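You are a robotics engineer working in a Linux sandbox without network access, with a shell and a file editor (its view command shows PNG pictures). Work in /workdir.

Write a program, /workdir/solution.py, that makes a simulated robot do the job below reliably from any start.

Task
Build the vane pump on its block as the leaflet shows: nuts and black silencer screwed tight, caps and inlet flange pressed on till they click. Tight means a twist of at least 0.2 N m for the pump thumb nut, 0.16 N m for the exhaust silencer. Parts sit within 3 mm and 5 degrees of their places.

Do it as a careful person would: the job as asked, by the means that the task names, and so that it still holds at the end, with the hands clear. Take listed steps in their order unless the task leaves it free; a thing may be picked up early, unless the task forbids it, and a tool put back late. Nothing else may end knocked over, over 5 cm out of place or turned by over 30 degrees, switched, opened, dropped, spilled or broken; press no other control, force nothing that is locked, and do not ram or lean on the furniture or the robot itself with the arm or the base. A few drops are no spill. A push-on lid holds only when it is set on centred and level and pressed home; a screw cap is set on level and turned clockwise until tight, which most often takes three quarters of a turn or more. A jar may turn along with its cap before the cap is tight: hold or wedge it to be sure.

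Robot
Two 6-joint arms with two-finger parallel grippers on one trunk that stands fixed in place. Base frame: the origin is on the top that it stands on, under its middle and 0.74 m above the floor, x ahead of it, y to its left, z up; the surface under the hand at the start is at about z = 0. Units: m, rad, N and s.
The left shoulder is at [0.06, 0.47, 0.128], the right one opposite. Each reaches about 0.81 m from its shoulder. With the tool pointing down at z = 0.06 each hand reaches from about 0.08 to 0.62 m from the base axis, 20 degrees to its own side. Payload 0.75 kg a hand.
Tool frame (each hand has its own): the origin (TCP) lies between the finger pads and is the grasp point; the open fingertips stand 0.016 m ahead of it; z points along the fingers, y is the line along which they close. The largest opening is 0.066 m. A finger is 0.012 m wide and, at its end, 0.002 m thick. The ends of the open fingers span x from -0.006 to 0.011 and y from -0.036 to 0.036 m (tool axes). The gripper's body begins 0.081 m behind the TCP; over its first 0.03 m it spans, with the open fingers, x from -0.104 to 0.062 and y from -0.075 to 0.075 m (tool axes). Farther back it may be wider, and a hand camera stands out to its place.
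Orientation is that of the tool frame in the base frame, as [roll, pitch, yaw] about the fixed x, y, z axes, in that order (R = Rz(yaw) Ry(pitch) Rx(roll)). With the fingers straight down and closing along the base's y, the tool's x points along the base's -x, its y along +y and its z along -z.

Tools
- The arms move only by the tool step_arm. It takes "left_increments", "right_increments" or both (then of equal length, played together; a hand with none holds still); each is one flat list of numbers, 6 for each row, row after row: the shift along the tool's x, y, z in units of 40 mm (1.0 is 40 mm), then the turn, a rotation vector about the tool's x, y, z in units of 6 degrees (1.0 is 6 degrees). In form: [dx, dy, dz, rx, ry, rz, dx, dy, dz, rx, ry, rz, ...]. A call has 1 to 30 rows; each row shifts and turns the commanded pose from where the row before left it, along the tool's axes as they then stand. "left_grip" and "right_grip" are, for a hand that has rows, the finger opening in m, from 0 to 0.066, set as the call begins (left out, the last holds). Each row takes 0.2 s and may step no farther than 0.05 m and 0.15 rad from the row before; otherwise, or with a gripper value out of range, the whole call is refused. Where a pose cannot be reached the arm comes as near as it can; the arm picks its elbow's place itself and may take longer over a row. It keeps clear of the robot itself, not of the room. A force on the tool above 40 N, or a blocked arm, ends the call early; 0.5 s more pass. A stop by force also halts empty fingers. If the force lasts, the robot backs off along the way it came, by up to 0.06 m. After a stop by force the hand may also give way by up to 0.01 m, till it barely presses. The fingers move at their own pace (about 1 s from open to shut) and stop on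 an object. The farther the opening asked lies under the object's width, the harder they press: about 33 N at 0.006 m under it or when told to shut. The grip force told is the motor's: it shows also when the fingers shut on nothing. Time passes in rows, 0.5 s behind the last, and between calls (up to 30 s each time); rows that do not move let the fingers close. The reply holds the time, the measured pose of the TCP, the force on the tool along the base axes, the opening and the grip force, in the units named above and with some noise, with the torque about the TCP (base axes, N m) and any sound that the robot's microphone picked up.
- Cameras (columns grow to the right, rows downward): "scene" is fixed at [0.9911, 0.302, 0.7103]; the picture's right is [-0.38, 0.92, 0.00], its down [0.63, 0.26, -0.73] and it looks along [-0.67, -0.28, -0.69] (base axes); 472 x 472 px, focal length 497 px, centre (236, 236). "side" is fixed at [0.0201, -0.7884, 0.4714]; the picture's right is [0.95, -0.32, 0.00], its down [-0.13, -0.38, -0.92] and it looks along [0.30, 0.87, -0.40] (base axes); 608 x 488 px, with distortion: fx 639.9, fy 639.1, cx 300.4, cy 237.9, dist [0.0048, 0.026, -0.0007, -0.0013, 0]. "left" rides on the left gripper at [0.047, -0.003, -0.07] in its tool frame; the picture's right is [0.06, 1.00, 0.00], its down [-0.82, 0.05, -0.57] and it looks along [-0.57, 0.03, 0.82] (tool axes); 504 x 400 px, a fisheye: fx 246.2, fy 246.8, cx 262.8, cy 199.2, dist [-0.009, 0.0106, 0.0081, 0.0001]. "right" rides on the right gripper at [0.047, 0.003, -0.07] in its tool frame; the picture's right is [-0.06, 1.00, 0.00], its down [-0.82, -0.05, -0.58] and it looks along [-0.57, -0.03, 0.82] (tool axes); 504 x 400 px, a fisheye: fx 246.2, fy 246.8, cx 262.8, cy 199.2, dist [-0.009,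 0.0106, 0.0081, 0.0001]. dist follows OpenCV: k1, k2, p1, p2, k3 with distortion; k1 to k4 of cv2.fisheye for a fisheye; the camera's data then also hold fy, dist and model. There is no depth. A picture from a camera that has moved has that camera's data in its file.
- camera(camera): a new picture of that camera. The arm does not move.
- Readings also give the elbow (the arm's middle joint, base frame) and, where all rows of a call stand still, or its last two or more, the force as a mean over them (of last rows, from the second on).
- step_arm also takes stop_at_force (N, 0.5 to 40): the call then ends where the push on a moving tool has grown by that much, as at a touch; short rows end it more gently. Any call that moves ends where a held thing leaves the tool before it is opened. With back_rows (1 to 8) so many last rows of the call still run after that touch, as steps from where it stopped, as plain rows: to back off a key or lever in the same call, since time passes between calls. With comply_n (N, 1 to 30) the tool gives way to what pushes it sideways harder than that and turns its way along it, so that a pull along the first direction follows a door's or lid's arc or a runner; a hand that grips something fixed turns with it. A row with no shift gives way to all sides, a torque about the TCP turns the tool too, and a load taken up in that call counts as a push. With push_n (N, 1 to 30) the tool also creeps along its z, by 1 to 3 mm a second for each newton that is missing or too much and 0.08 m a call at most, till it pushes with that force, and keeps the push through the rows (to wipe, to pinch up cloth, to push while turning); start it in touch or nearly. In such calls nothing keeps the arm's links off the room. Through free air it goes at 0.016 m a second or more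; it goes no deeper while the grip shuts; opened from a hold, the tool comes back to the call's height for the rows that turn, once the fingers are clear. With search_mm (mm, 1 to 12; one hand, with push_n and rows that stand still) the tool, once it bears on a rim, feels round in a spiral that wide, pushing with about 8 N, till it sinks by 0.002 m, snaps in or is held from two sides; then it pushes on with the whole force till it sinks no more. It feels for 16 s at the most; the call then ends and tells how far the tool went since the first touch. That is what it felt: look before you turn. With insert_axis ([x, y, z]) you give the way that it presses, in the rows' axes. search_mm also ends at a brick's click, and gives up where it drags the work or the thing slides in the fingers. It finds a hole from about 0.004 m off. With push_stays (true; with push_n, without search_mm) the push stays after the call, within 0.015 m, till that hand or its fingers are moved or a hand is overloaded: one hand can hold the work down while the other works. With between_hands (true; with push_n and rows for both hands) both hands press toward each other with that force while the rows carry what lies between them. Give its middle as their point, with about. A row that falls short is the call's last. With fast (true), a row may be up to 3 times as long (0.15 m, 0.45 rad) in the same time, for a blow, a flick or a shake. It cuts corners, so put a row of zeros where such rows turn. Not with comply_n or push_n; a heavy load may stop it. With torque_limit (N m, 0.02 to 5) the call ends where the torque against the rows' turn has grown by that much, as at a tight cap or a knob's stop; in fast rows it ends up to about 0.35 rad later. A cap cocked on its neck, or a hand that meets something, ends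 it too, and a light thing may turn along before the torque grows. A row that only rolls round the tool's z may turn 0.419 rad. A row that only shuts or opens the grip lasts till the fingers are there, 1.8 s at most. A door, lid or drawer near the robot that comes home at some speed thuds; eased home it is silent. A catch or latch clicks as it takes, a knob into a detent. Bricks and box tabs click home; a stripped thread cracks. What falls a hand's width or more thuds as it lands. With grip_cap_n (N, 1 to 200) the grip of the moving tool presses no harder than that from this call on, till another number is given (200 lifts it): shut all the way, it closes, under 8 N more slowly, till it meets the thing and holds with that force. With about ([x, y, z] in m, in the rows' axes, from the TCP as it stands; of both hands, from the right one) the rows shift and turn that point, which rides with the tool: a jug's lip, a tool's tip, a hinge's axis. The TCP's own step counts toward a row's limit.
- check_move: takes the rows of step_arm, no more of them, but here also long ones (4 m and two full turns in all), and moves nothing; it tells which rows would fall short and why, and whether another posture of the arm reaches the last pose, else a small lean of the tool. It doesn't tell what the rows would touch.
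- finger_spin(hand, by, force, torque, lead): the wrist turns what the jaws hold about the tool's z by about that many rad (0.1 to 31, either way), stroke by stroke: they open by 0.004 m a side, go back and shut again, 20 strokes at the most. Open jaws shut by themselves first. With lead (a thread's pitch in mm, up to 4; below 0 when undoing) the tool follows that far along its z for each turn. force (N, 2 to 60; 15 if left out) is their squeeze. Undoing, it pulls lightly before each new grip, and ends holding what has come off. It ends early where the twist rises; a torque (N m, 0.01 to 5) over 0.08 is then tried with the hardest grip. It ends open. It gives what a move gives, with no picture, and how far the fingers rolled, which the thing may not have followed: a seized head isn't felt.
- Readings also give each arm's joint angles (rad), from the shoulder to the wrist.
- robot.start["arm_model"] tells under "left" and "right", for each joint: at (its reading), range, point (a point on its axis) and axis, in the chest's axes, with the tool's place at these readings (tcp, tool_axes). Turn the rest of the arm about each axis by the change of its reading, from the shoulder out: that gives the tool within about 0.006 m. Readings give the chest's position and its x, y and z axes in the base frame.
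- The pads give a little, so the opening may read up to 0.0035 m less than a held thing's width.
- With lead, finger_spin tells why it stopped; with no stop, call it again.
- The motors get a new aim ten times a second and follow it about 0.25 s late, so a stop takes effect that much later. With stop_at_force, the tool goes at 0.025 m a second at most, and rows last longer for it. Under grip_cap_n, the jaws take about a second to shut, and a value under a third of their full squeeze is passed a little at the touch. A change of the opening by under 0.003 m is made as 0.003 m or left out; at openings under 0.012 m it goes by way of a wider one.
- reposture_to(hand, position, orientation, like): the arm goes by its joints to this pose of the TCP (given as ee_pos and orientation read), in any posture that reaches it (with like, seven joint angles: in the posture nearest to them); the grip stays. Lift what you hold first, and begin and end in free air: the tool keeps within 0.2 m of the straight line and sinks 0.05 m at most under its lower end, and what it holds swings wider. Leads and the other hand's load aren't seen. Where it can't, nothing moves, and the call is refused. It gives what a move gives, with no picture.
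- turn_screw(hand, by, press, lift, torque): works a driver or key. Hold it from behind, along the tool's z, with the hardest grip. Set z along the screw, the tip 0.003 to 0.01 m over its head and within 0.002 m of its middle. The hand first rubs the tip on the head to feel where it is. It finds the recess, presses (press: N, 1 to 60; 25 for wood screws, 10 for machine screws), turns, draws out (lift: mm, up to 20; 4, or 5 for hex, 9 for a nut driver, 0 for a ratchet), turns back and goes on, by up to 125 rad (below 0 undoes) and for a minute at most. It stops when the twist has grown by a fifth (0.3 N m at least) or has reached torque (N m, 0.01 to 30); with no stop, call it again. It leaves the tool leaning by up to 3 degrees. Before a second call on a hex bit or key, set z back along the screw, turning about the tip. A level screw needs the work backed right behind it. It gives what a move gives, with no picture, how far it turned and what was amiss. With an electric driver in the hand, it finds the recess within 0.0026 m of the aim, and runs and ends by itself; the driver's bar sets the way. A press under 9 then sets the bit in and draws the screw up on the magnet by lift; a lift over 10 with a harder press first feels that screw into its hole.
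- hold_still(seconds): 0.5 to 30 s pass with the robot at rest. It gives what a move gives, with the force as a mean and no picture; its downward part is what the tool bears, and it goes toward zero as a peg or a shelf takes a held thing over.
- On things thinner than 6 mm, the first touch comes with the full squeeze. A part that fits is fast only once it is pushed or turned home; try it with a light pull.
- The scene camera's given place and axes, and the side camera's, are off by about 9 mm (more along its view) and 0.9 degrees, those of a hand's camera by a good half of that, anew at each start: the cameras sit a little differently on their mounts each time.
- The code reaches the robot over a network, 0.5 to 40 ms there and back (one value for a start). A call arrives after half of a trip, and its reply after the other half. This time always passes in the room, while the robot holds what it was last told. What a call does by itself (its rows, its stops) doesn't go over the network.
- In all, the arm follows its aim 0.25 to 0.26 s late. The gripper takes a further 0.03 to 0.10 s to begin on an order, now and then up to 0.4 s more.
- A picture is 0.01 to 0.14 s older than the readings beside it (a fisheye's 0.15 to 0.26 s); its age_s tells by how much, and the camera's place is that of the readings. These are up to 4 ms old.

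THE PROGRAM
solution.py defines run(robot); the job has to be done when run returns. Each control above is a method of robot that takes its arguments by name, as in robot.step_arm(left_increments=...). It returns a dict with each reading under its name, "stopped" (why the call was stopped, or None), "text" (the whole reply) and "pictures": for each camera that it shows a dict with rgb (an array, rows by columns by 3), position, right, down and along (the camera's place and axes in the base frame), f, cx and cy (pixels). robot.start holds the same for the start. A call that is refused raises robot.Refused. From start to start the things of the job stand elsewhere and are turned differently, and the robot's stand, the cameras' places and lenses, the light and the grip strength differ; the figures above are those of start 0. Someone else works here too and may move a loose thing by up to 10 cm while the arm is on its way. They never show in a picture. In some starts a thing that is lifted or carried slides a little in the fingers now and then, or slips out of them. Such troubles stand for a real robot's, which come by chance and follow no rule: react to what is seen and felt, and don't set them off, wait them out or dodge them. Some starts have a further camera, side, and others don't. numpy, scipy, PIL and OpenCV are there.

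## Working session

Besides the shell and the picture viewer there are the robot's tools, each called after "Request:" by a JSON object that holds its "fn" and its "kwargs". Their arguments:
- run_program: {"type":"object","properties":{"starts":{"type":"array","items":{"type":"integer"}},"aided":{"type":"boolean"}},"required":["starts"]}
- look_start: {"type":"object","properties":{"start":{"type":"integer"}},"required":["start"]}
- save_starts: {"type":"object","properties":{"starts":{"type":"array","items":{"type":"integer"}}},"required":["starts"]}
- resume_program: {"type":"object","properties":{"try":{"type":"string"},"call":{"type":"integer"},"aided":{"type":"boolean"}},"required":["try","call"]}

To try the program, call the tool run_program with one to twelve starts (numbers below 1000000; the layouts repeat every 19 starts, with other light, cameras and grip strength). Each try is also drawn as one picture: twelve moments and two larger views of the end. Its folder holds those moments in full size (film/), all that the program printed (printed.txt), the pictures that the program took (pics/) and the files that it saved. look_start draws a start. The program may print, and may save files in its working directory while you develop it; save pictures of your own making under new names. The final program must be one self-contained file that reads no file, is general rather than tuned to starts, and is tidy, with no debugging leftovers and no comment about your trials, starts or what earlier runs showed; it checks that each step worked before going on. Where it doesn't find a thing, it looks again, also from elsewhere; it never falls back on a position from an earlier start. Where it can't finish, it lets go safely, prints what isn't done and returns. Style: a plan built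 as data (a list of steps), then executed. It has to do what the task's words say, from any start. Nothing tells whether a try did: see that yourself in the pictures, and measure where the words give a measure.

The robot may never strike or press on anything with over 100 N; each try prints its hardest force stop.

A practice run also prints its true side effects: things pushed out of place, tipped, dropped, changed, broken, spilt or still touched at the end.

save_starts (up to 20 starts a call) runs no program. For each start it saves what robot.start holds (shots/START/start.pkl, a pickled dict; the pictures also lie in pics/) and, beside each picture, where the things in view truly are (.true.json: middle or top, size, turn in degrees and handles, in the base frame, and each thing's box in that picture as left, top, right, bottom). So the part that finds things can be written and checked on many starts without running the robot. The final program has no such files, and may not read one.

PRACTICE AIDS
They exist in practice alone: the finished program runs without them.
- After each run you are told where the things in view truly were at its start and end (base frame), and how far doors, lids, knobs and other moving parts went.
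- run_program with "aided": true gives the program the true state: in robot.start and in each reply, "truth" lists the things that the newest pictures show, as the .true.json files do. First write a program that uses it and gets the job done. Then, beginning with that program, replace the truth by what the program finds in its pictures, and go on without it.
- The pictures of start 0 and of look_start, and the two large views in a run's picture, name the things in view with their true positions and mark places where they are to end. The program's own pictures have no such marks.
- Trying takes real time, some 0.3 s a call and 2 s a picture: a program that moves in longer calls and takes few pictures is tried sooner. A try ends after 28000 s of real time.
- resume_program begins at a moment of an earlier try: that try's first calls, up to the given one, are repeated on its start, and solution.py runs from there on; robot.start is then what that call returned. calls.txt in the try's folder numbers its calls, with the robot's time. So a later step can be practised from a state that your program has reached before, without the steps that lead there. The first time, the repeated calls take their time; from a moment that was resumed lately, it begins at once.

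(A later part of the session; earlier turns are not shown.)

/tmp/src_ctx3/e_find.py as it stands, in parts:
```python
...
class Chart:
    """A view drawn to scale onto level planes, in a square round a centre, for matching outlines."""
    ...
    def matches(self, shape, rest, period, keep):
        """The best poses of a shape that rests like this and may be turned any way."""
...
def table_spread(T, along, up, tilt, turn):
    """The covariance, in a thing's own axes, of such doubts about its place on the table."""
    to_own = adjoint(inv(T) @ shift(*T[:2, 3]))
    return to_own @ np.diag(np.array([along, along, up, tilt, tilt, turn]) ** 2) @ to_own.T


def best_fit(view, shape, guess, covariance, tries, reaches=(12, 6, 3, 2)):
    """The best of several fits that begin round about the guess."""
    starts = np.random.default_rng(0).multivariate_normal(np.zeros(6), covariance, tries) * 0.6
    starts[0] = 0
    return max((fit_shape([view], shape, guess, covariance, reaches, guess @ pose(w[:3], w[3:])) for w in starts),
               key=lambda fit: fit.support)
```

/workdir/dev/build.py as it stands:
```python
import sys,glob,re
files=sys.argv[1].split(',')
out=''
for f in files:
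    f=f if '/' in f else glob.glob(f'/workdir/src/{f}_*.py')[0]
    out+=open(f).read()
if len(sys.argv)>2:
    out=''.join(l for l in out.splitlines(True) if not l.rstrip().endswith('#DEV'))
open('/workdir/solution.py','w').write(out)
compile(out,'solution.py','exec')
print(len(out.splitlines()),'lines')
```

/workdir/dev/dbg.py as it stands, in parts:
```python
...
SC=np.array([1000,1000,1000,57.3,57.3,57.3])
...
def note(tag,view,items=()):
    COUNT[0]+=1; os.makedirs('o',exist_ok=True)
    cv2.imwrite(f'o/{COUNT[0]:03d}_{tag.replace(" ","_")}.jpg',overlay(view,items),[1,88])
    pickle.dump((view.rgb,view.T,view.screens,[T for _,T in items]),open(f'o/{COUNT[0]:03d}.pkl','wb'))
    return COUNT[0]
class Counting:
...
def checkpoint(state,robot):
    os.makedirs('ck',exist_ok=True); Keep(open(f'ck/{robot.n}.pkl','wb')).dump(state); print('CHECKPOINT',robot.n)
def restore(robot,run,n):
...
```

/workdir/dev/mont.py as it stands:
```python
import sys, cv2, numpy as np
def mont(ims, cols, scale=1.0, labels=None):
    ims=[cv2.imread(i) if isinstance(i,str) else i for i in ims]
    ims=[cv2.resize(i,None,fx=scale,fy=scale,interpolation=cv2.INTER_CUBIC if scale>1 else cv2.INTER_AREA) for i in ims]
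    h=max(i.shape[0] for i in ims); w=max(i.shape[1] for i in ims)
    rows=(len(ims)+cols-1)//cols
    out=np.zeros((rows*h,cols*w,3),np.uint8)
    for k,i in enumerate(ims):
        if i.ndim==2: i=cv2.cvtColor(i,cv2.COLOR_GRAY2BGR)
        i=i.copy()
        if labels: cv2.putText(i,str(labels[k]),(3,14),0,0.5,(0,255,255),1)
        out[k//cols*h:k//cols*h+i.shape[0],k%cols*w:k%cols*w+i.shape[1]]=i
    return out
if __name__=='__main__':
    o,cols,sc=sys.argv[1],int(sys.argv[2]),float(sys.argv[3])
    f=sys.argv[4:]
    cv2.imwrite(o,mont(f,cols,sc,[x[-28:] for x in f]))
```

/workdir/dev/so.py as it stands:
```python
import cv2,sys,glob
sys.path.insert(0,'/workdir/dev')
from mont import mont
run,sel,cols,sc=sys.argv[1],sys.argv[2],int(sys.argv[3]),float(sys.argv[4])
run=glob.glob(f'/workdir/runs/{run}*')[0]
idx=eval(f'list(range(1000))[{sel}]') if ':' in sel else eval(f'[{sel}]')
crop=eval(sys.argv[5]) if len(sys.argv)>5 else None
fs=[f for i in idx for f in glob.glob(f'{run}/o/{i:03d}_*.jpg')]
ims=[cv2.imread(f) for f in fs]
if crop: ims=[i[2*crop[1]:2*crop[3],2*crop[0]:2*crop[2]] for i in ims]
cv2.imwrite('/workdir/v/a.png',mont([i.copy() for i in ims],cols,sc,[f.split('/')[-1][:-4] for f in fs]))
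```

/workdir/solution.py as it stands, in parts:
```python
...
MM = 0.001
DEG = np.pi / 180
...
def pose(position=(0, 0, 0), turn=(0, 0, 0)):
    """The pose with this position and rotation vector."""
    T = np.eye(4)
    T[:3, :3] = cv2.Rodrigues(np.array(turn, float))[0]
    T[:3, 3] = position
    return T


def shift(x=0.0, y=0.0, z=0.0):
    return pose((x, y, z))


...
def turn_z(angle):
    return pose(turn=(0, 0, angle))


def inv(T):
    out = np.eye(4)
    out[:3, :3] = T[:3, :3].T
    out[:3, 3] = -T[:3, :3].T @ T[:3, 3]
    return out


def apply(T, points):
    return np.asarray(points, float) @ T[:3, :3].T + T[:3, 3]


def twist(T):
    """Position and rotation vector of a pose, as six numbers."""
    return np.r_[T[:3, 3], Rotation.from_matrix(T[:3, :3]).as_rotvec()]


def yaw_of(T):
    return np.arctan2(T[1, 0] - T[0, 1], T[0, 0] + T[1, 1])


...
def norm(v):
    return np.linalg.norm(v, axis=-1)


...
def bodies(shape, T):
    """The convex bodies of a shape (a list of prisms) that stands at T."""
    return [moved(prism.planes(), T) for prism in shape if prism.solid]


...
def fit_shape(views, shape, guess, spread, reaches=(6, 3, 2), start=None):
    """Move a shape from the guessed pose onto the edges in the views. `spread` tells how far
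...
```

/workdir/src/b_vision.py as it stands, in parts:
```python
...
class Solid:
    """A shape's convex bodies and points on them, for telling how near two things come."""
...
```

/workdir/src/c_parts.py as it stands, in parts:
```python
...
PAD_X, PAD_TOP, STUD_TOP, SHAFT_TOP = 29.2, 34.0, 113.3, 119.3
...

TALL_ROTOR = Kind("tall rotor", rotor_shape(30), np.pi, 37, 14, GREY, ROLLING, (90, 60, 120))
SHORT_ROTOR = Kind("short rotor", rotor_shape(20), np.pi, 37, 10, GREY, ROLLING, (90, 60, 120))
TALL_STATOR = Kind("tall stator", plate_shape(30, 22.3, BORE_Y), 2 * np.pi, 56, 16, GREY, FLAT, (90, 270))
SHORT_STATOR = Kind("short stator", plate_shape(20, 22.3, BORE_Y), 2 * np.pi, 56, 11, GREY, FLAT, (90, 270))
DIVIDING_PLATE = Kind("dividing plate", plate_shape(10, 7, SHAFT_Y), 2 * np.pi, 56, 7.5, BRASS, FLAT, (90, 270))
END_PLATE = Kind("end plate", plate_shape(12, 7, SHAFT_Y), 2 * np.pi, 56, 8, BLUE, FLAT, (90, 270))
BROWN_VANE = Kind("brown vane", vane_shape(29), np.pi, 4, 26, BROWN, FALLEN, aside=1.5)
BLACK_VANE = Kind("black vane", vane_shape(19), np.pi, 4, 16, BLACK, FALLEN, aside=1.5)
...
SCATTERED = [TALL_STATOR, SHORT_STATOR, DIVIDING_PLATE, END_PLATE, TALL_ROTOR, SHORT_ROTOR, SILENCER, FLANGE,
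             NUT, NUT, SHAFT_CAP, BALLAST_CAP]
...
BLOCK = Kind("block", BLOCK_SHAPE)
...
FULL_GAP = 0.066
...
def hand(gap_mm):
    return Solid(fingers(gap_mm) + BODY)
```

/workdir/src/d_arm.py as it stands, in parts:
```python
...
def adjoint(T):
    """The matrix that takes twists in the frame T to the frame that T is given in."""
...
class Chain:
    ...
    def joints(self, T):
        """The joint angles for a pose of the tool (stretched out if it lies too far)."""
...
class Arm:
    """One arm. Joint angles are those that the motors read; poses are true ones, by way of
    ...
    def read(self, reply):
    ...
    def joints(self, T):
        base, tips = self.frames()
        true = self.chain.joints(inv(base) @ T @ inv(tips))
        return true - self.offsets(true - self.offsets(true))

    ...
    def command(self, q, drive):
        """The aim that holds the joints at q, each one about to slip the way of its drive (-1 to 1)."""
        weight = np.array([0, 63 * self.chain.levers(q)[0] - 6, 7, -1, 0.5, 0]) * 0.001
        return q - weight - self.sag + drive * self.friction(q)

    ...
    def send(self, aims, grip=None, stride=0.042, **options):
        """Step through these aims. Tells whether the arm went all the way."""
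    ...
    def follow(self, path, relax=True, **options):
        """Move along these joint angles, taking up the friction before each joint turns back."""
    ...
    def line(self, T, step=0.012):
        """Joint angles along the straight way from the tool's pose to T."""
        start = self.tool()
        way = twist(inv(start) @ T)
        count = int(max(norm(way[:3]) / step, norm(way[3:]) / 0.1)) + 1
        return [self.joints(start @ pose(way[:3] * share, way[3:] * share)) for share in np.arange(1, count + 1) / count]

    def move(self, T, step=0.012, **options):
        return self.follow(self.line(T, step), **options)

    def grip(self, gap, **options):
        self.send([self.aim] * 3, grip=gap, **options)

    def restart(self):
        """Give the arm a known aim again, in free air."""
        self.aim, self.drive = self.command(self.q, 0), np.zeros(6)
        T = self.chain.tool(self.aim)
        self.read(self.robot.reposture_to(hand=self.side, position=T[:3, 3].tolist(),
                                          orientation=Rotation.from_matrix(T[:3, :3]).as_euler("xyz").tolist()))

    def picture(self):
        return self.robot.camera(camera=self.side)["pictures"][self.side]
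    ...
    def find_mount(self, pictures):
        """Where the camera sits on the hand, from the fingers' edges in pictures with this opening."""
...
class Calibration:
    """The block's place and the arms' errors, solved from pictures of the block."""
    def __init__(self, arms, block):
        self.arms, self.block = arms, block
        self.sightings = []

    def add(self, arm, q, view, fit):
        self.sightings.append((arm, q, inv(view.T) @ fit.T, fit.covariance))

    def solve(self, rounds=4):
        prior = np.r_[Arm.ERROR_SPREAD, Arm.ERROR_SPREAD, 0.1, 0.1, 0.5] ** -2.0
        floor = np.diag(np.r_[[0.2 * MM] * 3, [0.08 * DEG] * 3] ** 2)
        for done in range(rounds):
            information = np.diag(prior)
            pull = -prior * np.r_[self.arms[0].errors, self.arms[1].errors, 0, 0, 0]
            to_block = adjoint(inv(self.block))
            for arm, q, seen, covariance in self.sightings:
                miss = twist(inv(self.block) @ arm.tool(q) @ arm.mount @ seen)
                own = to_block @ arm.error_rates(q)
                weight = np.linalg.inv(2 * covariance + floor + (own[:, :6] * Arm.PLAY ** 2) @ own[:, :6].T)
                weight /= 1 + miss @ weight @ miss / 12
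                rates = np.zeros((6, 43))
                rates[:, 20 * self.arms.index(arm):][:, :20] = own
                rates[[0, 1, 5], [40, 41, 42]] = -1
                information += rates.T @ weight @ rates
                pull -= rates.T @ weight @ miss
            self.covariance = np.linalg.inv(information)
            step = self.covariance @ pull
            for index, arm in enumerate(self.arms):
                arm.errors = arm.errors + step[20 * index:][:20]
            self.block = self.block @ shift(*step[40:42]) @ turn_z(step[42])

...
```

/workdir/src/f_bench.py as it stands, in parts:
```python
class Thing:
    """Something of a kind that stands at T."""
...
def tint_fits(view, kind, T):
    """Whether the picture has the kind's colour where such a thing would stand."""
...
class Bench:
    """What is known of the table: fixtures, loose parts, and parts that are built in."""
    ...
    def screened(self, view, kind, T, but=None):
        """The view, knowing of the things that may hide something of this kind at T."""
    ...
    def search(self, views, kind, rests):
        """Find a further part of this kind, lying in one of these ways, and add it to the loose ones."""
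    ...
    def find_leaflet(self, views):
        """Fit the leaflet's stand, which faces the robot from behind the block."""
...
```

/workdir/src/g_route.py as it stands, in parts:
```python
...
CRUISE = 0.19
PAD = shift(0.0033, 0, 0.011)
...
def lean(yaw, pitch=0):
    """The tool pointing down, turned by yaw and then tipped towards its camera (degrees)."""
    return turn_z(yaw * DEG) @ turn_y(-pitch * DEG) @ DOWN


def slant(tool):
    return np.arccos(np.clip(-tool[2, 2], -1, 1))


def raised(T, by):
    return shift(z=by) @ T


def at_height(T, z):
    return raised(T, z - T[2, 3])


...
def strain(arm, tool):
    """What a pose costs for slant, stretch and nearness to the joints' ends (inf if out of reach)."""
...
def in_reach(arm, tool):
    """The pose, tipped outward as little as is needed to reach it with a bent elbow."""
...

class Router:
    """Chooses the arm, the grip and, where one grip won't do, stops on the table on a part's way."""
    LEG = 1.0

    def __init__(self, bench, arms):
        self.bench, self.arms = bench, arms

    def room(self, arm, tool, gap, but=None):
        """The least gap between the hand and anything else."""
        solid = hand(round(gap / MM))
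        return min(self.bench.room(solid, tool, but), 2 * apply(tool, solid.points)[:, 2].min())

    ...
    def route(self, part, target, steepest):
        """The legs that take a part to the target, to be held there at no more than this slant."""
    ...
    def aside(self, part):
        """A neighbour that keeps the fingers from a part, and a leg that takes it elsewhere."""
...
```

```bash
cd /workdir; sed -i 's/GREY, ROLLING, (90, 60, 120))/GREY, ROLLING, range(0, 180, 15))/' src/c_parts.py
cat > src/h_work.py <<'E'


# ---------------------------------------------------------------- moving and looking

class Trouble(Exception):
    """Something went wrong that a new attempt may mend."""


class Moved(Trouble):
    """A part isn't where it was when the grasp was planned."""


PARKED = (0.3, 0.45, 0.3, 0, 0)
SURVEY = [(0.3, 0.42, 0.28, 0, 0), (0.36, 0.42, 0.28, 10, 30), (0.3, 0.17, 0.28, 0, 28), (0.28, 0.17, 0.27, 0, 0),
          (0.28, 0.14, 0.27, -45, 0), (0.24, 0.17, 0.28, -90, 25), (0.24, 0.22, 0.27, -90, 0),
          (0.25, 0.24, 0.28, -170, 10), (0.27, 0.33, 0.27, 160, 0), (0.3, 0.42, 0.28, -90, 0)]
CLOSE_UPS = [(45, 10), (0, 0), (0, 30), (-45, 10), (-90, 20), (-135, 10)]


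def own_side(arm, x, y, z, yaw, pitch):
    """A pose given for the left hand, for either hand."""
    side = -arm.chain.sign
    return shift(x, side * y, z) @ lean(side * yaw, pitch)


def looking_at(arm, point, R, distance):
    """The pose of the tool, turned like R, whose camera has the point in plain view."""
    return shift(*(point - R[:3, :3] @ (arm.mount[:3, 3] + distance * np.array([-0.3, 0, 0.954])))) @ R


def between(a, b):
    count = int(np.abs(b - a).max() / 0.06) + 1
    return [a + (b - a) * share for share in np.arange(1, count + 1) / count]


class Explorer:
    """Moves the arms clear of things, and learns from their cameras where everything is."""

    def __init__(self, robot):
        self.robot = robot
        self.arms = [Arm(robot, "left"), Arm(robot, "right")]
        self.bench = self.router = self.calibration = None
        self.held = None

    def go(self, arm, path, **options):
        if not arm.follow(path, **options):
            raise Trouble(f"the {arm.side} arm was stopped: {arm.reply['stopped']}")

    def move(self, arm, T, step=0.012, **options):
        self.go(arm, arm.line(T, step), **options)

    def clear(self, arm, path):
        """The least gap to other things along these joint angles."""
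        least = Solid.FAR
        for q in path if self.bench else ():
            tool = arm.tool(q)
            least = min(least, self.router.room(arm, tool, arm.gap))
            if self.held:
                least = min(least, self.bench.room(self.held.kind.solid, tool @ self.held.T, self.held))
        return least

    def way(self, arm, T):
        """Joint angles that lead up from here, over and down to T."""
        ways = []
        for height, by_home in ((CRUISE, 0), (0.24, 0), (0.3, 0), (CRUISE, 1), (0.3, 1)):
            ends = (arm.tool(), T)
            start, end = (in_reach(arm, at_height(E, height)) if E[2, 3] < height else E for E in ends)
            stops = [arm.joints(E) for E in (start, *[own_side(arm, *PARKED)] * by_home, end)]
            over = [q for a, b in zip(stops, stops[1:]) for q in between(a, b)]
            ways.append((self.clear(arm, over), column(arm, ends[0], start) + over + column(arm, T, end)[-2::-1]))
            if ways[-1][0] > 0.015:
                break
        return max(ways, key=lambda way: way[0])[1] + [arm.joints(T)]

    def park(self, arm):
        T = own_side(arm, *PARKED)
        if norm(arm.tool()[:3, 3] - T[:3, 3]) > 0.04:
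            self.go(arm, self.way(arm, T), grip=FULL_GAP if arm.gap > 0.06 else None)

    def travel(self, arm, T, grip=None):
        """Bring the tool to T, with the other arm out of the way."""
        held, self.held = self.held, None
        self.park(self.arms[1 - self.arms.index(arm)])
        self.held = held
        self.go(arm, self.way(arm, T), grip=grip)

    def shoot(self, arm, T):
        self.travel(arm, T, FULL_GAP)
        return arm, arm.q, arm.picture()

    def tour(self):
        return [self.shoot(arm, own_side(arm, *place)) for arm in self.arms for place in SURVEY]

    def close_ups(self):
        middle = apply(self.bench.block.T, (0, 0, 0.03))
        poses = [(arm, looking_at(arm, middle, lean(-arm.chain.sign * yaw, pitch), 0.24))
                 for arm in self.arms[::-1] for yaw, pitch in CLOSE_UPS]
        return [self.shoot(arm, T) for arm, T in poses
                if strain(arm, T) < 1 and self.router.room(arm, T, FULL_GAP) > 0.019]

    def find_block(self, shots):
        """A first calibration, from the pictures in which the block is plain to see."""
        sightings = []
        for arm, q, picture in shots:
            view = arm.view(picture, q)
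            for _, T in Chart(view, (0.3, 0), 0.9, 0.004).matches(BLOCK.shape[:5], np.eye(4), 2 * np.pi, 2):
                fit = best_fit(view, BLOCK.shape, T, table_spread(T, 0.008, 0.012, 0.05, 0.05), 3)
                if fit.score > 0.45 and fit.share > 0.4:
                    sightings.append((arm, q, view, fit))
        best = max((fit for *_, fit in sightings), key=lambda fit: fit.support, default=None)
        sightings = [(*where, fit) for *where, fit in sightings
                     if (np.abs(twist(inv(best.T) @ fit.T)) < [0.06] * 3 + [0.25] * 3).all()]
        if len({arm for arm, *_ in sightings}) < 2:
            raise Trouble("the block wasn't found")
        self.calibration = Calibration(self.arms, shift(*best.T[:2, 3]) @ turn_z(yaw_of(best.T)))
        self.calibration.solve(sightings, 8)

    def calibrate(self, shots):
        sightings = []
        for arm, q, picture in shots:
            view = arm.view(picture, q)
            fit = best_fit(view, BLOCK.shape, self.calibration.block, self.calibration.doubt(arm, q), 3, (8, 4, 2, 2))
            if fit.score > 0.45 and fit.share > 0.25:
                sightings.append((arm, q, view, fit))
        self.calibration.solve(sightings)
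        self.bench = Bench(self.calibration.block)
        self.router = Router(self.bench, self.arms)
        views = [arm.view(picture, q) for arm, q, picture in shots]
        self.bench.find_leaflet(views)
        trace('calibrated',len(sightings),twist(self.calibration.block)*SC,[a.errors[:6]*57.3 for a in self.arms]) #DEV
        return views

    def survey(self):
        """Look over the whole table: calibrate the arms on the block, and find the parts."""
        for arm in self.arms:
            arm.restart()
        shots = self.tour()
        for arm in self.arms:
            arm.find_mount([picture for owner, _, picture in shots if owner is arm][::4])
        self.find_block(shots)
        self.calibrate(shots)
        views = self.calibrate(shots + self.close_ups())
        for kind in SCATTERED:
            p=None #DEV
            self.bench.search(views, kind, kind.rests[:1])
        trace('found',[(p.kind.name,round(getattr(p,'score',0),2)) for p in self.bench.loose[4:]]) #DEV

    def look(self, arm):
        return arm.view(arm.picture())

    def refit(self, view, part, along):
        """Fit a part anew near where it was. Tells whether it is there."""
        seen = self.bench.screened(view, part.kind, part.T, part)
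        turn = 12 * along if part.kind.period or abs(part.T[2, 2]) < 0.9 else 0.001
        fit = best_fit(seen, part.kind.shape, part.T, table_spread(part.T, along, 0.002, 0.008, turn), 5)
        trace('refit',part.kind.name,round(fit.score,2),round(fit.share,2),twist(inv(part.T)@fit.T)*SC,note('refit',seen,[(part.kind.shape,fit.T)])) #DEV
        if fit.score < 0.45 or abs(fit.T[2, 3] - part.T[2, 3]) > 0.005 or not tint_fits(seen, part.kind, fit.T):
            return False
        part.T = fit.T
        return True

    def seek(self, kind, near=None, views=()):
        """Find a part of this kind: in the views at hand, then round about where it was, then anywhere."""
        def round_about():
            for arm in sorted(self.arms, key=lambda arm: norm(arm.chain.shoulder - near)) if near is not None else ():
                for yaw, pitch in ((0, 10), (-60, 15), (60, 15), (-120, 0), (180, 0), (0, 35)):
                    T = looking_at(arm, near * [1, 1, 0], lean(-arm.chain.sign * yaw, pitch), 0.28)
                    if strain(arm, T) < 1.5 and self.router.room(arm, T, FULL_GAP) > 0.019:
                        yield [self.shoot(arm, T)]
            yield self.tour() + self.close_ups()

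        views = list(views)
        part = self.bench.search(views, kind, kind.rests[:1])
        for shots in round_about() if part is None else ():
            views = [arm.view(picture, q) for arm, q, picture in shots] + views
            part = self.bench.search(views, kind, kind.rests)
            if part:
                break
        if part is None:
            raise Trouble(f"no {kind.name} was found")
        trace('seek',kind.name,part.score,twist(part.T)*SC) #DEV
        return part
E
cat > src/i_fit.py <<'E'


# ---------------------------------------------------------------- handling the parts

NUDGES = [(0, 0), (0, 0), *[(r * MM * np.cos(a), r * MM * np.sin(a))
                            for r, count in ((1.2, 6), (2.2, 8)) for a in np.arange(count) * 2 * np.pi * 5 / count]]


class Fitter(Explorer):
    """Picks parts up and builds them in. A held part's pose is kept in the tool's frame."""

    def settle(self, arm, T, within, tries=3, about=np.eye(4)):
        """Move to T, and again while the point `about` ends too far off. Tells how far off it is."""
        for _ in range(tries):
            self.move(arm, T)
            miss = (arm.tool() @ about - T @ about)[:3, 3]
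            if norm(miss * [1, 1, 0.5]) < within:
                break
        trace('settle',miss*1000) #DEV
        return miss

    def take(self, part, leg):
        """Look at a part twice on the way down to it, grip it and lift it."""
        arm, kind, planned = leg.arm, part.kind, part.T
        G = inv(planned) @ leg.take.tool
        clear = apply(planned, kind.solid.points)[:, 2].max() - apply(leg.take.tool, PAD[:3, 3])[2] + 0.018
        self.travel(arm, in_reach(arm, raised(leg.take.tool, clear + 0.04)), leg.take.gap)
        for along in (0.004, 0.002):
            view = self.look(arm)
            if not self.refit(view, part, along):
                self.bench.loose.remove(part)
                self.seek(kind, planned[:3, 3], [view])
                raise Moved(f"the {kind.name} has been moved")
            change = twist(inv(planned) @ part.T)
            if norm(change[:3]) > 0.008 or norm(change[3:]) > 8 * DEG:
                raise Moved(f"the {kind.name} has been moved")
            if along > 0.003:
                self.move(arm, in_reach(arm, raised(part.T @ G, clear)))
        self.move(arm, raised(part.T @ G, 0.008), 0.008)
        if self.settle(arm, part.T @ G, 0.001)[2] > 0.005:
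            raise Trouble(f"the fingers met something beside the {kind.name}")
        self.bench.loose.remove(part)
        self.held = Thing(kind, inv(arm.tool()) @ part.T)
        arm.shut()
        self.check_grip(arm)
        self.move(arm, in_reach(arm, raised(arm.tool(), 0.03)), 0.006)
        self.see_held(arm, self.look(arm))
        return inv(G)

    def check_grip(self, arm):
        trace('gap',arm.gap,arm.squeeze) #DEV
        if not -0.006 < arm.gap - self.held.kind.width < 0.003 or arm.gap < 0.0012:
            raise Trouble(f"the {self.held.kind.name} isn't between the fingers")

    def see_held(self, arm, view):
        """Fit the held part anew; it may have slid between the pads or swung about them."""
        self.check_grip(arm)
        tool, kind = arm.tool(), self.held.kind
        to_own = adjoint(inv(self.held.T) @ PAD)
        doubt = to_own @ np.diag(np.array([0.003, 0.0015, 0.003, 0.03, 0.07, 0.03]) ** 2) @ to_own.T
        seen = self.bench.screened(view, kind, tool @ self.held.T)
        fit = best_fit(seen, kind.shape, tool @ self.held.T, doubt, 8, (14, 8, 4, 2, 2))
        trace('held',round(fit.score,2),round(fit.share,2),twist(inv(PAD)@inv(tool)@fit.T@inv(self.held.T)@PAD)*SC,note('held',seen,[(kind.shape,fit.T)])) #DEV
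        if fit.score > 0.35:
            self.held.T = inv(tool) @ fit.T
        return fit.score

    def see_block(self, arm, view):
        """The block's pose as this arm finds it from here."""
        block = self.bench.block
        seen = self.bench.screened(view, BLOCK, block.T, block)
        if self.held:
            seen.screens = seen.screens + bodies(self.held.kind.shape, arm.tool() @ self.held.T)
        fit = fit_shape([seen], BLOCK.shape, block.T, self.calibration.doubt(arm, arm.q), (6, 4, 2, 2))
        trace('block',round(fit.score,2),round(fit.support),twist(inv(block.T@shift(0.03,0,0.1))@fit.T@shift(0.03,0,0.1))*SC,note('block',seen,[(BLOCK.shape,fit.T)])) #DEV
        return fit.T if fit.score > 0.3 else block.T

    def sight(self, arm):
        view = self.look(arm)
        self.see_held(arm, view)
        return self.see_block(arm, view)

    def let_go(self, arm, gap):
        """Stop pushing, open the fingers and lift them clear. Gives the part as it was left."""
        arm.relax()
        part, self.held = Thing(self.held.kind, arm.tool() @ self.held.T), None
        arm.grip(gap)
        self.move(arm, raised(arm.tool(), 0.012), 0.004)
        self.move(arm, in_reach(arm, raised(arm.tool(), 0.04)))
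        return part

    def set_down(self, leg, T):
        """Stand the held part on the table at T."""
        arm = leg.arm
        self.travel(arm, in_reach(arm, raised(T, 0.02) @ inv(self.held.T)))
        self.see_held(arm, self.look(arm))
        self.move(arm, raised(T, 0.006) @ inv(self.held.T))
        self.move(arm, raised(T, -0.003) @ inv(self.held.T), 0.003, relax=False)
        part = self.let_go(arm, leg.give.gap)
        part.T = shift(*(part.T - T)[:2, 3]) @ T
        self.bench.loose.append(part)

    def bring(self, step):
        """Get the step's part into the hand that will build it in. Gives the leg and the part's end pose."""
        target = self.bench.block.T @ step.place
        for _ in range(8):
            parts = [part for part in self.bench.loose if part.kind is step.kind] or [self.seek(step.kind)]
            part = min(parts, key=lambda part: norm(part.T[:3, 3] - target[:3, 3]))
            legs = self.router.route(part, raised(target, step.drop), step.steepest)
            if legs is None:
                part, leg = self.router.aside(part)
                if leg is None:
                    raise Trouble(f"no hand can get at the {step.kind.name}")
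                legs = [leg, None]
            trace('route',part.kind.name,[f"{l.arm.side} {slant(l.take.tool)/DEG:.0f}/{slant(l.give.tool)/DEG:.0f} ({l.take.cost:.1f},{l.give.cost:.1f}) {l.target[:2,3]}" for l in legs if l]) #DEV
            try:
                in_hand = self.take(part, legs[0])
            except Moved:
                trace('MOVED') #DEV
                continue
            if len(legs) == 1:
                return legs[0], legs[0].give.tool @ in_hand
            self.set_down(legs[0], legs[0].give.tool @ in_hand)
        raise Trouble(f"the {step.kind.name} couldn't be brought")

    def lower(self, arm, T, bottom):
        """Lower the held part along the upright through T. Tells at what height it ends."""
        goal = z = (arm.tool() @ self.held.T)[2, 3]
        while goal > bottom - 0.006 and z - goal < 0.005:
            goal = max(goal - 0.009, bottom - 0.006)
            self.move(arm, at_height(T, goal) @ inv(self.held.T), 0.003, relax=False)
            z = (arm.tool() @ self.held.T)[2, 3]
            trace('lower',round(goal*1000),(arm.tool()@self.held.T-at_height(T,goal))[:3,3]*1000,arm.force) #DEV
        return z

    def insert(self, arm, step, end):
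        """Lower the held part to its end pose, lifting it a little and shifting it when it catches."""
        place = inv(self.bench.block.T) @ end
        self.travel(arm, in_reach(arm, at_height(end, step.entry + 0.016) @ inv(self.held.T)))
        block, hover = self.sight(arm), step.entry + 0.005
        self.settle(arm, block @ at_height(place, hover) @ inv(self.held.T), 0.001, 2, self.held.T)
        for nudge in NUDGES:
            block = self.sight(arm)
            T = block @ shift(*nudge) @ place
            self.settle(arm, block @ shift(*nudge) @ at_height(place, hover) @ inv(self.held.T), 0.0008, 2, self.held.T)
            self.lower(arm, T, T[2, 3])
            block = self.sight(arm)
            now = inv(block) @ arm.tool() @ self.held.T
            trace('inserted',twist(inv(place)@now)*SC) #DEV
            if now[2, 3] - place[2, 3] < 0.0025:
                return block
            hover = now[2, 3] + 0.005
            self.move(arm, block @ at_height(place, hover) @ inv(self.held.T), 0.003)
        raise Trouble(f"the {step.kind.name} won't go in")

    def sits(self, arm, step):
        """The step's part as seen in its place, or None."""
        view = self.look(arm)
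        block = self.see_block(arm, view)
        T = block @ step.place
        seen = self.bench.screened(view, step.kind, T)
        fit = best_fit(seen, step.kind.shape, T, np.diag(np.r_[0.001, 0.001, 0.003, 0.02, 0.02, 0.04] ** 2), 4, (8, 4, 2, 2))
        off = twist(inv(T) @ fit.T)
        trace('sits',round(fit.score,2),round(fit.share,2),off*SC,note('sits',seen,[(step.kind.shape,fit.T)])) #DEV
        return Thing(step.kind, self.bench.block.T @ step.place)

    def stack(self, step):
        leg, end = self.bring(step)
        self.insert(leg.arm, step, end)
        self.let_go(leg.arm, leg.give.gap)
        self.bench.built.append(self.sits(leg.arm, step))
E
python3 - <<'E'
s=open('/workdir/src/d_arm.py').read()
s=s.replace('''    def move(self, T, step=0.012, **options):
        return self.follow(self.line(T, step), **options)

    def grip(self, gap, **options):
        self.send([self.aim] * 3, grip=gap, **options)
''','''    def grip(self, gap, **options):
        self.send([self.aim] * 4, grip=gap, **options)

    def shut(self):
        self.send([self.aim] * 8, grip=0.0)

    def relax(self):
        """Stop pushing on whatever the tool touches."""
        self.send([self.command(self.q, 0)])
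        self.drive = np.zeros(6)
''')
s=s.replace('''        self.sightings = []

    def add(self, arm, q, view, fit):
        self.sightings.append((arm, q, inv(view.T) @ fit.T, fit.covariance))

    def solve(self, rounds=4):
''','''        self.covariance = None

    def solve(self, sightings, rounds=4):
''')
s=s.replace('''            for arm, q, seen, covariance in self.sightings:
                miss = twist(inv(self.block) @ arm.tool(q) @ arm.mount @ seen)
''','''            for arm, q, view, fit in sightings:
                miss = twist(inv(self.block) @ arm.tool(q) @ arm.mount @ inv(view.T) @ fit.T)
''').replace("2 * covariance + floor","2 * fit.covariance + floor").replace("for done in range(rounds)","for _ in range(rounds)")
open('/workdir/src/d_arm.py','w').write(s)
s=open('/workdir/src/g_route.py').read()
s=s.replace('''class Router:''','''def column(arm, T, top):
    """Joint angles straight up from T to the height of `top`."""
    heights = np.linspace(T[2, 3], top[2, 3], int((top[2, 3] - T[2, 3]) / 0.03) + 2)[1:]
    return [arm.joints(in_reach(arm, at_height(T, z))) for z in heights] if top[2, 3] > T[2, 3] else []


class Router:''')
open('/workdir/src/g_route.py','w').write(s)
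s=open('/workdir/dev/dbg.py').read()
s+='''ROBOT=[None]
def trace(*a): print(f'[{ROBOT[0].n if ROBOT[0] else 0}]',*[str(x).replace('np.float64','').replace('array','') for x in a])
'''
s=s.replace("os.makedirs('ck',exist_ok=True); Keep","os.makedirs('ck',exist_ok=True); [setattr(a,'reply',{'stopped':None}) for a in state.arms]; Keep")
open('/workdir/dev/dbg.py','w').write(s)
E
cat > dev/y0.py <<'E'


Step = namedtuple("Step", "action kind place entry drop steepest")
def step(action,kind,x,y,z,entry,drop=0,steepest=40): return Step(action,kind,shift(x*MM,y*MM,z*MM),entry*MM,drop*MM,steepest)
PLAN=[step(Fitter.stack,TALL_ROTOR,PAD_X,6,34,SHAFT_TOP),step(Fitter.stack,TALL_STATOR,PAD_X,0,34,STUD_TOP),
 step(Fitter.stack,BROWN_VANE,PAD_X+14.6,6,34,64,13,20),step(Fitter.stack,BROWN_VANE,PAD_X-14.6,6,34,64,13,20),
 step(Fitter.stack,DIVIDING_PLATE,PAD_X,0,64,SHAFT_TOP),step(Fitter.stack,SHORT_ROTOR,PAD_X,6,74,SHAFT_TOP),step(Fitter.stack,SHORT_STATOR,PAD_X,0,74,STUD_TOP),
 step(Fitter.stack,BLACK_VANE,PAD_X+14.6,6,74,94,13,20),step(Fitter.stack,BLACK_VANE,PAD_X-14.6,6,74,94,13,20),step(Fitter.stack,END_PLATE,PAD_X,0,94,SHAFT_TOP)]
def run(robot):
    robot=ROBOT[0]=Counting(robot); F=Fitter(robot); F.survey(); checkpoint(F,robot)
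    for s in PLAN:
        print('=====',s.kind.name); s.action(F,s); checkpoint(F,robot)
E
sed -i 's/, 34, *STUD_TOP)/,34,STUD_TOP)/; s/TALL_STATOR,PAD_X,0,34,STUD_TOP/TALL_STATOR,PAD_X,0,34,SHAFT_TOP/; s/SHORT_STATOR,PAD_X,0,74,STUD_TOP/SHORT_STATOR,PAD_X,0,74,SHAFT_TOP/' dev/y0.py
python3 dev/build.py a,b,c,d,e,f,g,h,i,dev/dbg.py,dev/y0.py; python3 -m pyflakes solution.py 2>/dev/null | head
```

```text
1569 lines
```

Request:
{"fn": "run_program", "kwargs": {"starts": [0,11], "aided": true}}

```text
start 0: the program crashed; ended at 398 s after 182 calls; force stops 1, the hardest at 40 N; side effects: vane tall is still touched; picture: runs/020_start0/film.png
truly, at the start (base frame, m): tall rotor middle [0.231, 0.293, 0.015], turned -158.0 degrees; tall stator middle [0.141, 0.097, 0.015], turned -82.0 degrees; dividing plate middle [0.441, 0.218, 0.005], turned 93.0 degrees; short rotor middle [0.236, -0.108, 0.01], turned -94.0 degrees; short stator middle [0.48, -0.156, 0.01], turned -164.0 degrees; end plate middle [0.288, -0.252, 0.006], turned 28.0 degrees; brown vane middle [0.24, 0.104, 0.019], turned -90.0 degrees; brown vane middle [0.24, 0.068, 0.019], turned -90.0 degrees; black vane middle [0.24, 0.032, 0.014], turned -90.0 degrees; black vane middle [0.24, -0.004, 0.014], turned -90.0 degrees; pump thumb nut middle [0.388, -0.211, 0.009], turned -166.0 degrees; pump thumb nut middle [0.321, -0.16, 0.009], turned -79.0 degrees; shaft cap middle [0.41, -0.283, 0.009], turned -96.0 degrees; inlet flange middle [0.264, 0.212, 0.015], turned 2.0 degrees; ballast cap middle [0.643, 0.255, 0.009], turned 42.0 degrees; exhaust silencer middle [0.521, -0.073, 0.016], turned 153.0 degrees
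truly, at the end (base frame, m): tall rotor middle [0.39, 0.056, 0.049], turned -92.0 degrees; tall stator middle [0.391, 0.05, 0.049], turned -90.0 degrees; dividing plate middle [0.441, 0.218, 0.005], turned 93.0 degrees; short rotor middle [0.236, -0.108, 0.01], turned -94.0 degrees; short stator middle [0.48, -0.156, 0.01], turned -164.0 degrees; end plate middle [0.288, -0.252, 0.006], turned 28.0 degrees; brown vane middle [0.24, 0.104, 0.019], turned -90.0 degrees; brown vane middle [0.407, 0.056, 0.077], turned 92.0 degrees; black vane middle [0.24, 0.032, 0.014], turned -90.0 degrees; black vane middle [0.24, -0.004, 0.014], turned -90.0 degrees; pump thumb nut middle [0.388, -0.211, 0.009], turned -166.0 degrees; pump thumb nut middle [0.321, -0.16, 0.009], turned -79.0 degrees; shaft cap middle [0.41, -0.283, 0.009], turned -96.0 degrees; inlet flange middle [0.264, 0.212, 0.015], turned 2.0 degrees; ballast cap middle [0.643, 0.255, 0.009], turned 42.0 degrees; exhaust silencer middle [0.521, -0.073, 0.016], turned 153.0 degrees
3 -0.65  0.4   0.27 -0.48  0.17] 33
[164] settle [ 0.45 -0.31 -1.11]
[165] lower 74 [0.93 0.67 3.72] [ 24.7 -23.2   7.4]
[166] lower 65 [2.48 0.85 1.58] [-6.9  9.8  5.6]
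[167] lower 56 [2.5  0.86 9.53] [ 14.8 -10.9  21.1]
[168] gap 0.0029 32.3
[168] held 0.84 0.39 [-2.31  0.23 -0.7  -0.3  -1.08  0.38] 34
[168] block 0.61 54 [ 2.65 -0.41  0.42  0.35 -0.26  0.14] 35
[168] inserted [ 0.31 -0.21 18.9   1.09 -0.28  0.02]
[170] gap 0.0029 32.6
[170] held 0.78 0.26 [ 2.06 -0.27  0.98 -1.24  0.64  0.16] 36
[170] block 0.57 53 [ 2.75 -0.09  0.68  0.12 -0.33  0.09] 37
[172] settle [-0.29  1.   -1.54]
[173] lower 61 [ 0.88  1.19 -0.25] [ 15.2 -12.4  16. ]
[174] lower 52 [0.66 0.76 6.89] [ 18.1 -14.4  20.1]
[175] gap 0.003 33.4
[175] held 0.93 0.2 [-0.03 -0.17  0.05  0.26 -0.31 -0.09] 38
[175] block 0.61 49 [ 2.71  0.21  0.23 -0.08 -0.1   0.03] 39
[175] inserted [-1.94 -0.93 11.71 -0.12  0.18  0.37]
[177] gap 0.0029 32.3
[177] held 0.91 0.2 [-0.02  0.02 -0.02  0.11 -0.1  -0.01] 40
[177] block 0.59 48 [ 2.79  0.13  0.44  0.09 -0.17  0.15] 41
[179] settle [1.61 1.36 0.58]
[180] lower 56 [1.95 1.06 8.51] [ 24.8 -20.6   8.5]
[181] gap 0.0029 32.7
[181] held 0.81 0.26 [-0.15 -0.01 -0.06  0.78 -0.89 -0.14] 42
[181] block 0.61 54 [ 2.81  0.03  0.5   0.04 -0.33  0.09] 43
[181] inserted [-1.96 -0.51 16.72 -0.33 -0.56  0.23]
Traceback (most recent call last):
  File "solution.py", line 1569, in run
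    print('=====',s.kind.name); s.action(F,s); checkpoint(F,robot)
                                ~~~~~~~~^^^^^
  File "solution.py", line 1512, in stack
    self.insert(leg.arm, step, end)
    ~~~~~~~~~~~^^^^^^^^^^^^^^^^^^^^
  File "solution.py", line 1496, in insert
    self.move(arm, block @ at_height(place, hover) @ inv(self.held.T), 0.003)
    ~~~~~~~~~^^^^^^^^^^^^^^^^^^^^^^^^^^^^^^^^^^^^^^^^^^^^^^^^^^^^^^^^^^^^^^^^
  File "solution.py", line 1211, in move
    self.go(arm, arm.line(T, step), **options)
    ~~~~~~~^^^^^^^^^^^^^^^^^^^^^^^^^^^^^^^^^^^
  File "solution.py", line 1208, in go
    raise Trouble(f"the {arm.side} arm was stopped: {arm.reply['stopped']}")
<run_path>.Trouble: the left arm was stopped: stopped in row 6 (left hand): the force on the tool passed its limit at 40 N (the readings are from after the stop); the commanded pose is now the measured one

start 11: the program crashed; ended at 317 s after 124 calls; force stops 0; side effects: none; picture: runs/020_start11/film.png
truly, at the start (base frame, m): tall rotor middle [0.077, -0.203, 0.015], turned 140.0 degrees; tall stator middle [0.169, 0.248, 0.015], turned 2.0 degrees; dividing plate middle [0.45, 0.233, 0.005], turned -90.0 degrees; short rotor middle [0.519, -0.137, 0.01], turned -47.0 degrees; short stator middle [0.211, -0.382, 0.01], turned 100.0 degrees; end plate middle [0.434, -0.253, 0.006], turned 180.0 degrees; brown vane middle [0.24, 0.004, 0.019], turned -90.0 degrees; brown vane middle [0.24, -0.032, 0.019], turned -90.0 degrees; black vane middle [0.24, -0.068, 0.014], turned -90.0 degrees; black vane middle [0.24, -0.104, 0.014], turned -90.0 degrees; pump thumb nut middle [0.304, -0.308, 0.009], turned 135.0 degrees; pump thumb nut middle [0.481, -0.013, 0.009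], turned 138.0 degrees; shaft cap middle [0.406, -0.489, 0.009], turned 116.0 degrees; inlet flange middle [0.337, 0.254, 0.015], turned 114.0 degrees; ballast cap middle [0.326, 0.103, 0.009], turned -141.0 degrees; exhaust silencer middle [0.165, 0.03, 0.016], turned -124.0 degrees
truly, at the end (base frame, m): tall rotor middle [0.39, -0.044, 0.049], turned 90.0 degrees; tall stator middle [0.11, 0.316, 0.015], turned 2.0 degrees; dividing plate middle [0.45, 0.233, 0.005], turned -90.0 degrees; short rotor middle [0.519, -0.137, 0.01], turned -47.0 degrees; short stator middle [0.211, -0.382, 0.01], turned 100.0 degrees; end plate middle [0.434, -0.253, 0.006], turned 180.0 degrees; brown vane middle [0.24, 0.004, 0.019], turned -90.0 degrees; brown vane middle [0.24, -0.032, 0.019], turned -90.0 degrees; black vane middle [0.24, -0.068, 0.014], turned -90.0 degrees; black vane middle [0.24, -0.104, 0.014], turned -90.0 degrees; pump thumb nut middle [0.304, -0.308, 0.009], turned 135.0 degrees; pump thumb nut middle [0.481, -0.013, 0.009], turned 138.0 degrees; shaft cap middle [0.406, -0.489, 0.009], turned 116.0 degrees; inlet flange middle [0.337, 0.254, 0.015], turned 114.0 degrees; ballast cap middle [0.326, 0.103, 0.009], turned -141.0 degrees; exhaust silencer middle [0.165, 0.03, 0.016], turned -124.0 degrees
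-0.28 -0.01  0.17 -0.  ] 5
[89] settle [-0.48  0.38 -0.94]
[90] gap 0.0361 29.0
[90] held 0.78 0.93 [-0.04  0.01  0.03 -0.04 -0.01  0.02] 6
[90] block 0.74 123 [ 0.27 -0.09 -0.62 -0.08  0.16  0.01] 7
[91] settle [-0.1  -0.1   0.88]
[92] lower 116 [-0.05  1.08 -0.2 ] [20.7 27.1  4.8]
[93] lower 107 [-0.51  0.23 -2.9 ] [21.7 27.7  4.1]
[94] lower 98 [ 0.39 -0.22 -1.59] [21.9 27.2  3.2]
[95] lower 89 [-0.08  0.61 -0.18] [18.4 21.3  0.8]
[96] lower 80 [0.52 0.66 4.15] [18.2 20.7  2.9]
[97] lower 71 [-0.31  0.68 -0.15] [5.8 7.5 3.4]
[98] lower 62 [-0.27  0.34 -1.79] [3.9 4.4 4.4]
[99] lower 53 [-0.26  0.12 -0.43] [2.9 4.2 4.3]
[100] lower 44 [-0.16  0.19 -1.23] [2.  3.8 3.4]
[101] lower 35 [ 0.18  0.23 -0.46] [11.9 14.8 14.1]
[102] lower 27 [0.4  0.62 6.62] [13.3 17.   5.4]
[103] gap 0.0361 29.1
[103] held 0.84 0.52 [ 0.58 -0.06 -0.45 -0.05  1.39  0.07] 8
[103] block 0.67 117 [ 0.22  0.17  0.   -0.    0.09  0.05] 9
[103] inserted [-0.04 -0.55  0.42 -0.83  0.66  0.13]
[108] block 0.67 148 [ 0.14  0.02 -0.44 -0.06  0.16  0.03] 10
[108] sits 0.78 0.56 [ 0.27  0.05  0.1  -0.3  -0.03 -0.08] 11
CHECKPOINT 108
===== tall stator
[108] route tall stator ['left 30/30 (0.4,0.8) [ 0.4  -0.05]']
[112] refit tall stator 0.81 0.8 [-0.1  -1.26  1.2   0.31 -0.02 -0.43] 12
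[114] refit tall stator 0.04 0.93 [ 0.26 -0.69  0.67  0.04 -0.01 -0.12] 13
[116] seek tall stator 0.859563789667465 [114.2  315.3    0.66   0.21   0.31  92.66]
[116] MOVED
[116] route tall stator ['left 15/15 (0.2,0.1) [ 0.12 -0.08]', 'right 4/4 (0.1,0.1) [ 0.4  -0.05]']
[118] refit tall stator 0.66 1.0 [-1.22 -0.26  0.48  0.11 -0.01  0.54] 14
[120] refit tall stator 0.82 1.0 [ 0.3   0.69  1.25  0.86 -0.08 -0.42] 15
[124] settle [-12.18  14.01  35.2 ]
Traceback (most recent call last):
  File "solution.py", line 1569, in run
    print('=====',s.kind.name); s.action(F,s); checkpoint(F,robot)
                                ~~~~~~~~^^^^^
  File "solution.py", line 1511, in stack
    leg, end = self.bring(step)
               ~~~~~~~~~~^^^^^^
  File "solution.py", line 1460, in bring
    in_hand = self.take(part, legs[0])
  File "solution.py", line 1384, in take
    raise Trouble(f"the fingers met something beside the {kind.name}")
<run_path>.Trouble: the fingers met something beside the tall stator
```

```bash
cd /workdir; sed -n '/===== brown vane/,$p' runs/020_start0/printed.txt | head -40 | cut -c1-150; head -12 runs/020_start0/printed.txt | cut -c1-400; sed -n 119,126p runs/020_start11/calls.txt | cut -c1-300; python3 dev/so.py 020_start11 12,13,14,15 4 0.45
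```

```text
===== brown vane
[139] route brown vane ['left 4/4 (0.1,0.5) [0.41 0.06]']
[142] refit brown vane 0.88 0.7 [ 0.64  0.07 -0.    0.04  0.02 -0.48] 23
[144] refit brown vane 0.84 0.7 [0.02 0.   0.14 0.15 0.02 0.36] 24
[146] settle [0.38 0.33 0.17]
[147] gap 0.0029 33.0
[149] gap 0.0029 33.3
[149] held 0.89 0.39 [-0.18  0.28 -0.03 -0.33  0.02  0.11] 25
[153] gap 0.0029 33.1
[153] held 0.76 0.52 [ 2.43 -0.26  0.43  1.67 -1.87  0.05] 26
[153] block 0.57 59 [ 1.78 -1.    0.34  0.33 -0.55  0.11] 27
[155] settle [2.78 0.61 8.78]
[156] gap 0.0029 33.5
[156] held 0.74 0.52 [ 0.3  -0.19 -0.42  1.92  0.12  0.35] 28
[156] block 0.49 48 [ 1.08 -0.31  1.1   0.28 -0.65 -0.02] 29
[158] settle [4.25 0.2  7.14]
[159] lower 68 [4.4  0.68 7.89] [ 0.5  3.6 10.2]
[160] gap 0.0029 33.3
[160] held 0.62 0.45 [-1.49  0.14 -2.62  1.19  3.13  0.92] 30
[160] block 0.5 49 [ 2.09 -0.54  0.66  0.36 -0.45  0.08] 31
[160] inserted [-3.83 -1.52 31.46 -0.37  4.21 -0.38]
[162] gap 0.0029 33.4
[162] held 0.85 0.48 [ 1.01 -0.13 -0.48 -1.52  4.67  0.68] 32
[162] block 0.59 60 [ 2.13 -0.65  0.4   0.27 -0.48  0.17] 33
[164] settle [ 0.45 -0.31 -1.11]
[165] lower 74 [0.93 0.67 3.72] [ 24.7 -23.2   7.4]
[166] lower 65 [2.48 0.85 1.58] [-6.9  9.8  5.6]
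[167] lower 56 [2.5  0.86 9.53] [ 14.8 -10.9  21.1]
[168] gap 0.0029 32.3
[168] held 0.84 0.39 [-2.31  0.23 -0.7  -0.3  -1.08  0.38] 34
[168] block 0.61 54 [ 2.65 -0.41  0.42  0.35 -0.26  0.14] 35
[168] inserted [ 0.31 -0.21 18.9   1.09 -0.28  0.02]
[170] gap 0.0029 32.6
[170] held 0.78 0.26 [ 2.06 -0.27  0.98 -1.24  0.64  0.16] 36
[170] block 0.57 53 [ 2.75 -0.09  0.68  0.12 -0.33  0.09] 37
[172] settle [-0.29  1.   -1.54]
[173] lower 61 [ 0.88  1.19 -0.25] [ 15.2 -12.4  16. ]
[174] lower 52 [0.66 0.76 6.89] [ 18.1 -14.4  20.1]
[175] gap 0.003 33.4
[175] held 0.93 0.2 [-0.03 -0.17  0.05  0.26 -0.31 -0.09] 38
[47] calibrated 16 [364.48  49.91   0.     0.     0.    -0.17] [([ 0.53,  0.11, -0.26, -0.62, -1.35, -3.68]), ([-0.94, -0.09,  0.05,  2.35, -0.55,  4.2 ])]
[70] calibrated 25 [365.16  49.68   0.     0.     0.    -0.2 ] [([ 0.42,  0.08, -0.36, -0.6 , -1.4 , -3.8 ]), ([-1.12, -0.26,  0.19,  2.37, -0.77,  3.96])]
[70] found [('tall stator', (0.86)), ('short stator', (0.82)), ('dividing plate', (0.79)), ('end plate', (0.8)), ('tall rotor', (0.88)), ('short rotor', (0.82)), ('exhaust silencer', (0.75)), ('inlet flange', (0.75)), ('pump thumb nut', (0.88)), ('pump thumb nut', (0.85)), ('shaft cap', (0.84)), ('ballast cap', (0.76))]
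CHECKPOINT 70
===== tall rotor
[70] route tall rotor ['left 0/0 (0.0,0.2) [0.39 0.06]']
[73] refit tall rotor 0.84 1.0 [-0.16 -0.58  0.45  0.02 -0.01  0.23] 1
[75] refit tall rotor 0.75 1.0 [-0.38  0.34  0.49 -0.1  -0.02 -0.12] 2
[77] settle [ 0.56 -0.6   0.1 ]
[78] gap 0.036 33.3
[80] gap 0.036 32.7
[80] held 0.82 1.0 [-0.24 -0.52 -0.15 -0.23 -0.08  0.19] 3
119 313.2 s step_arm
120 313.2 s camera
121 314.5 s step_arm
122 315.4 s step_arm
123 316.4 s step_arm
124 317.1 s step_arm
```

View /workdir/v/a.png

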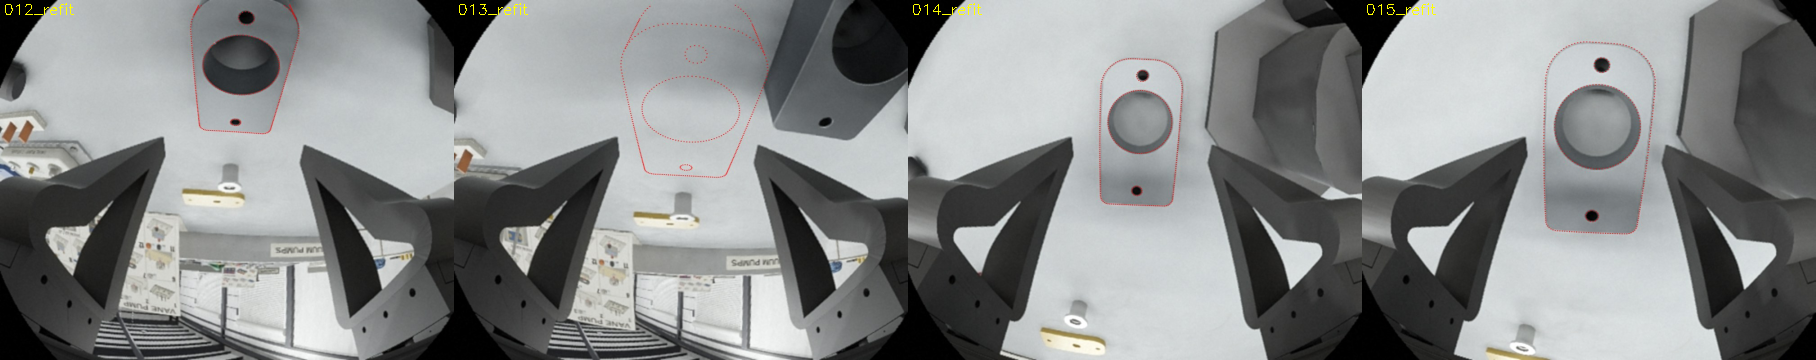

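```bash
cd /workdir; python3 dev/so.py 020_start0 25,26,28,30,32,34,36,40 4 0.95 "(160,40,380,260)"
cat > dev/y1.py <<'E'
def run(robot):
    robot=ROBOT[0]=Counting(robot); a=Arm(robot,'left'); print(a.q,a.tool()[:3,3])
    r=robot.check_move(left_increments=[0,0,0.5,0,0,0]*3); print(r.keys()); print(r['text'])
    r=robot.step_arm(left_increments=[0,0,0.25,0,0,0]*3); print(r['text'])
    print(robot.start['arm_model']['left'])
E
python3 dev/build.py a,b,c,d,e,f,g,h,i,dev/dbg.py,dev/y1.py
```

```text
1562 lines
```

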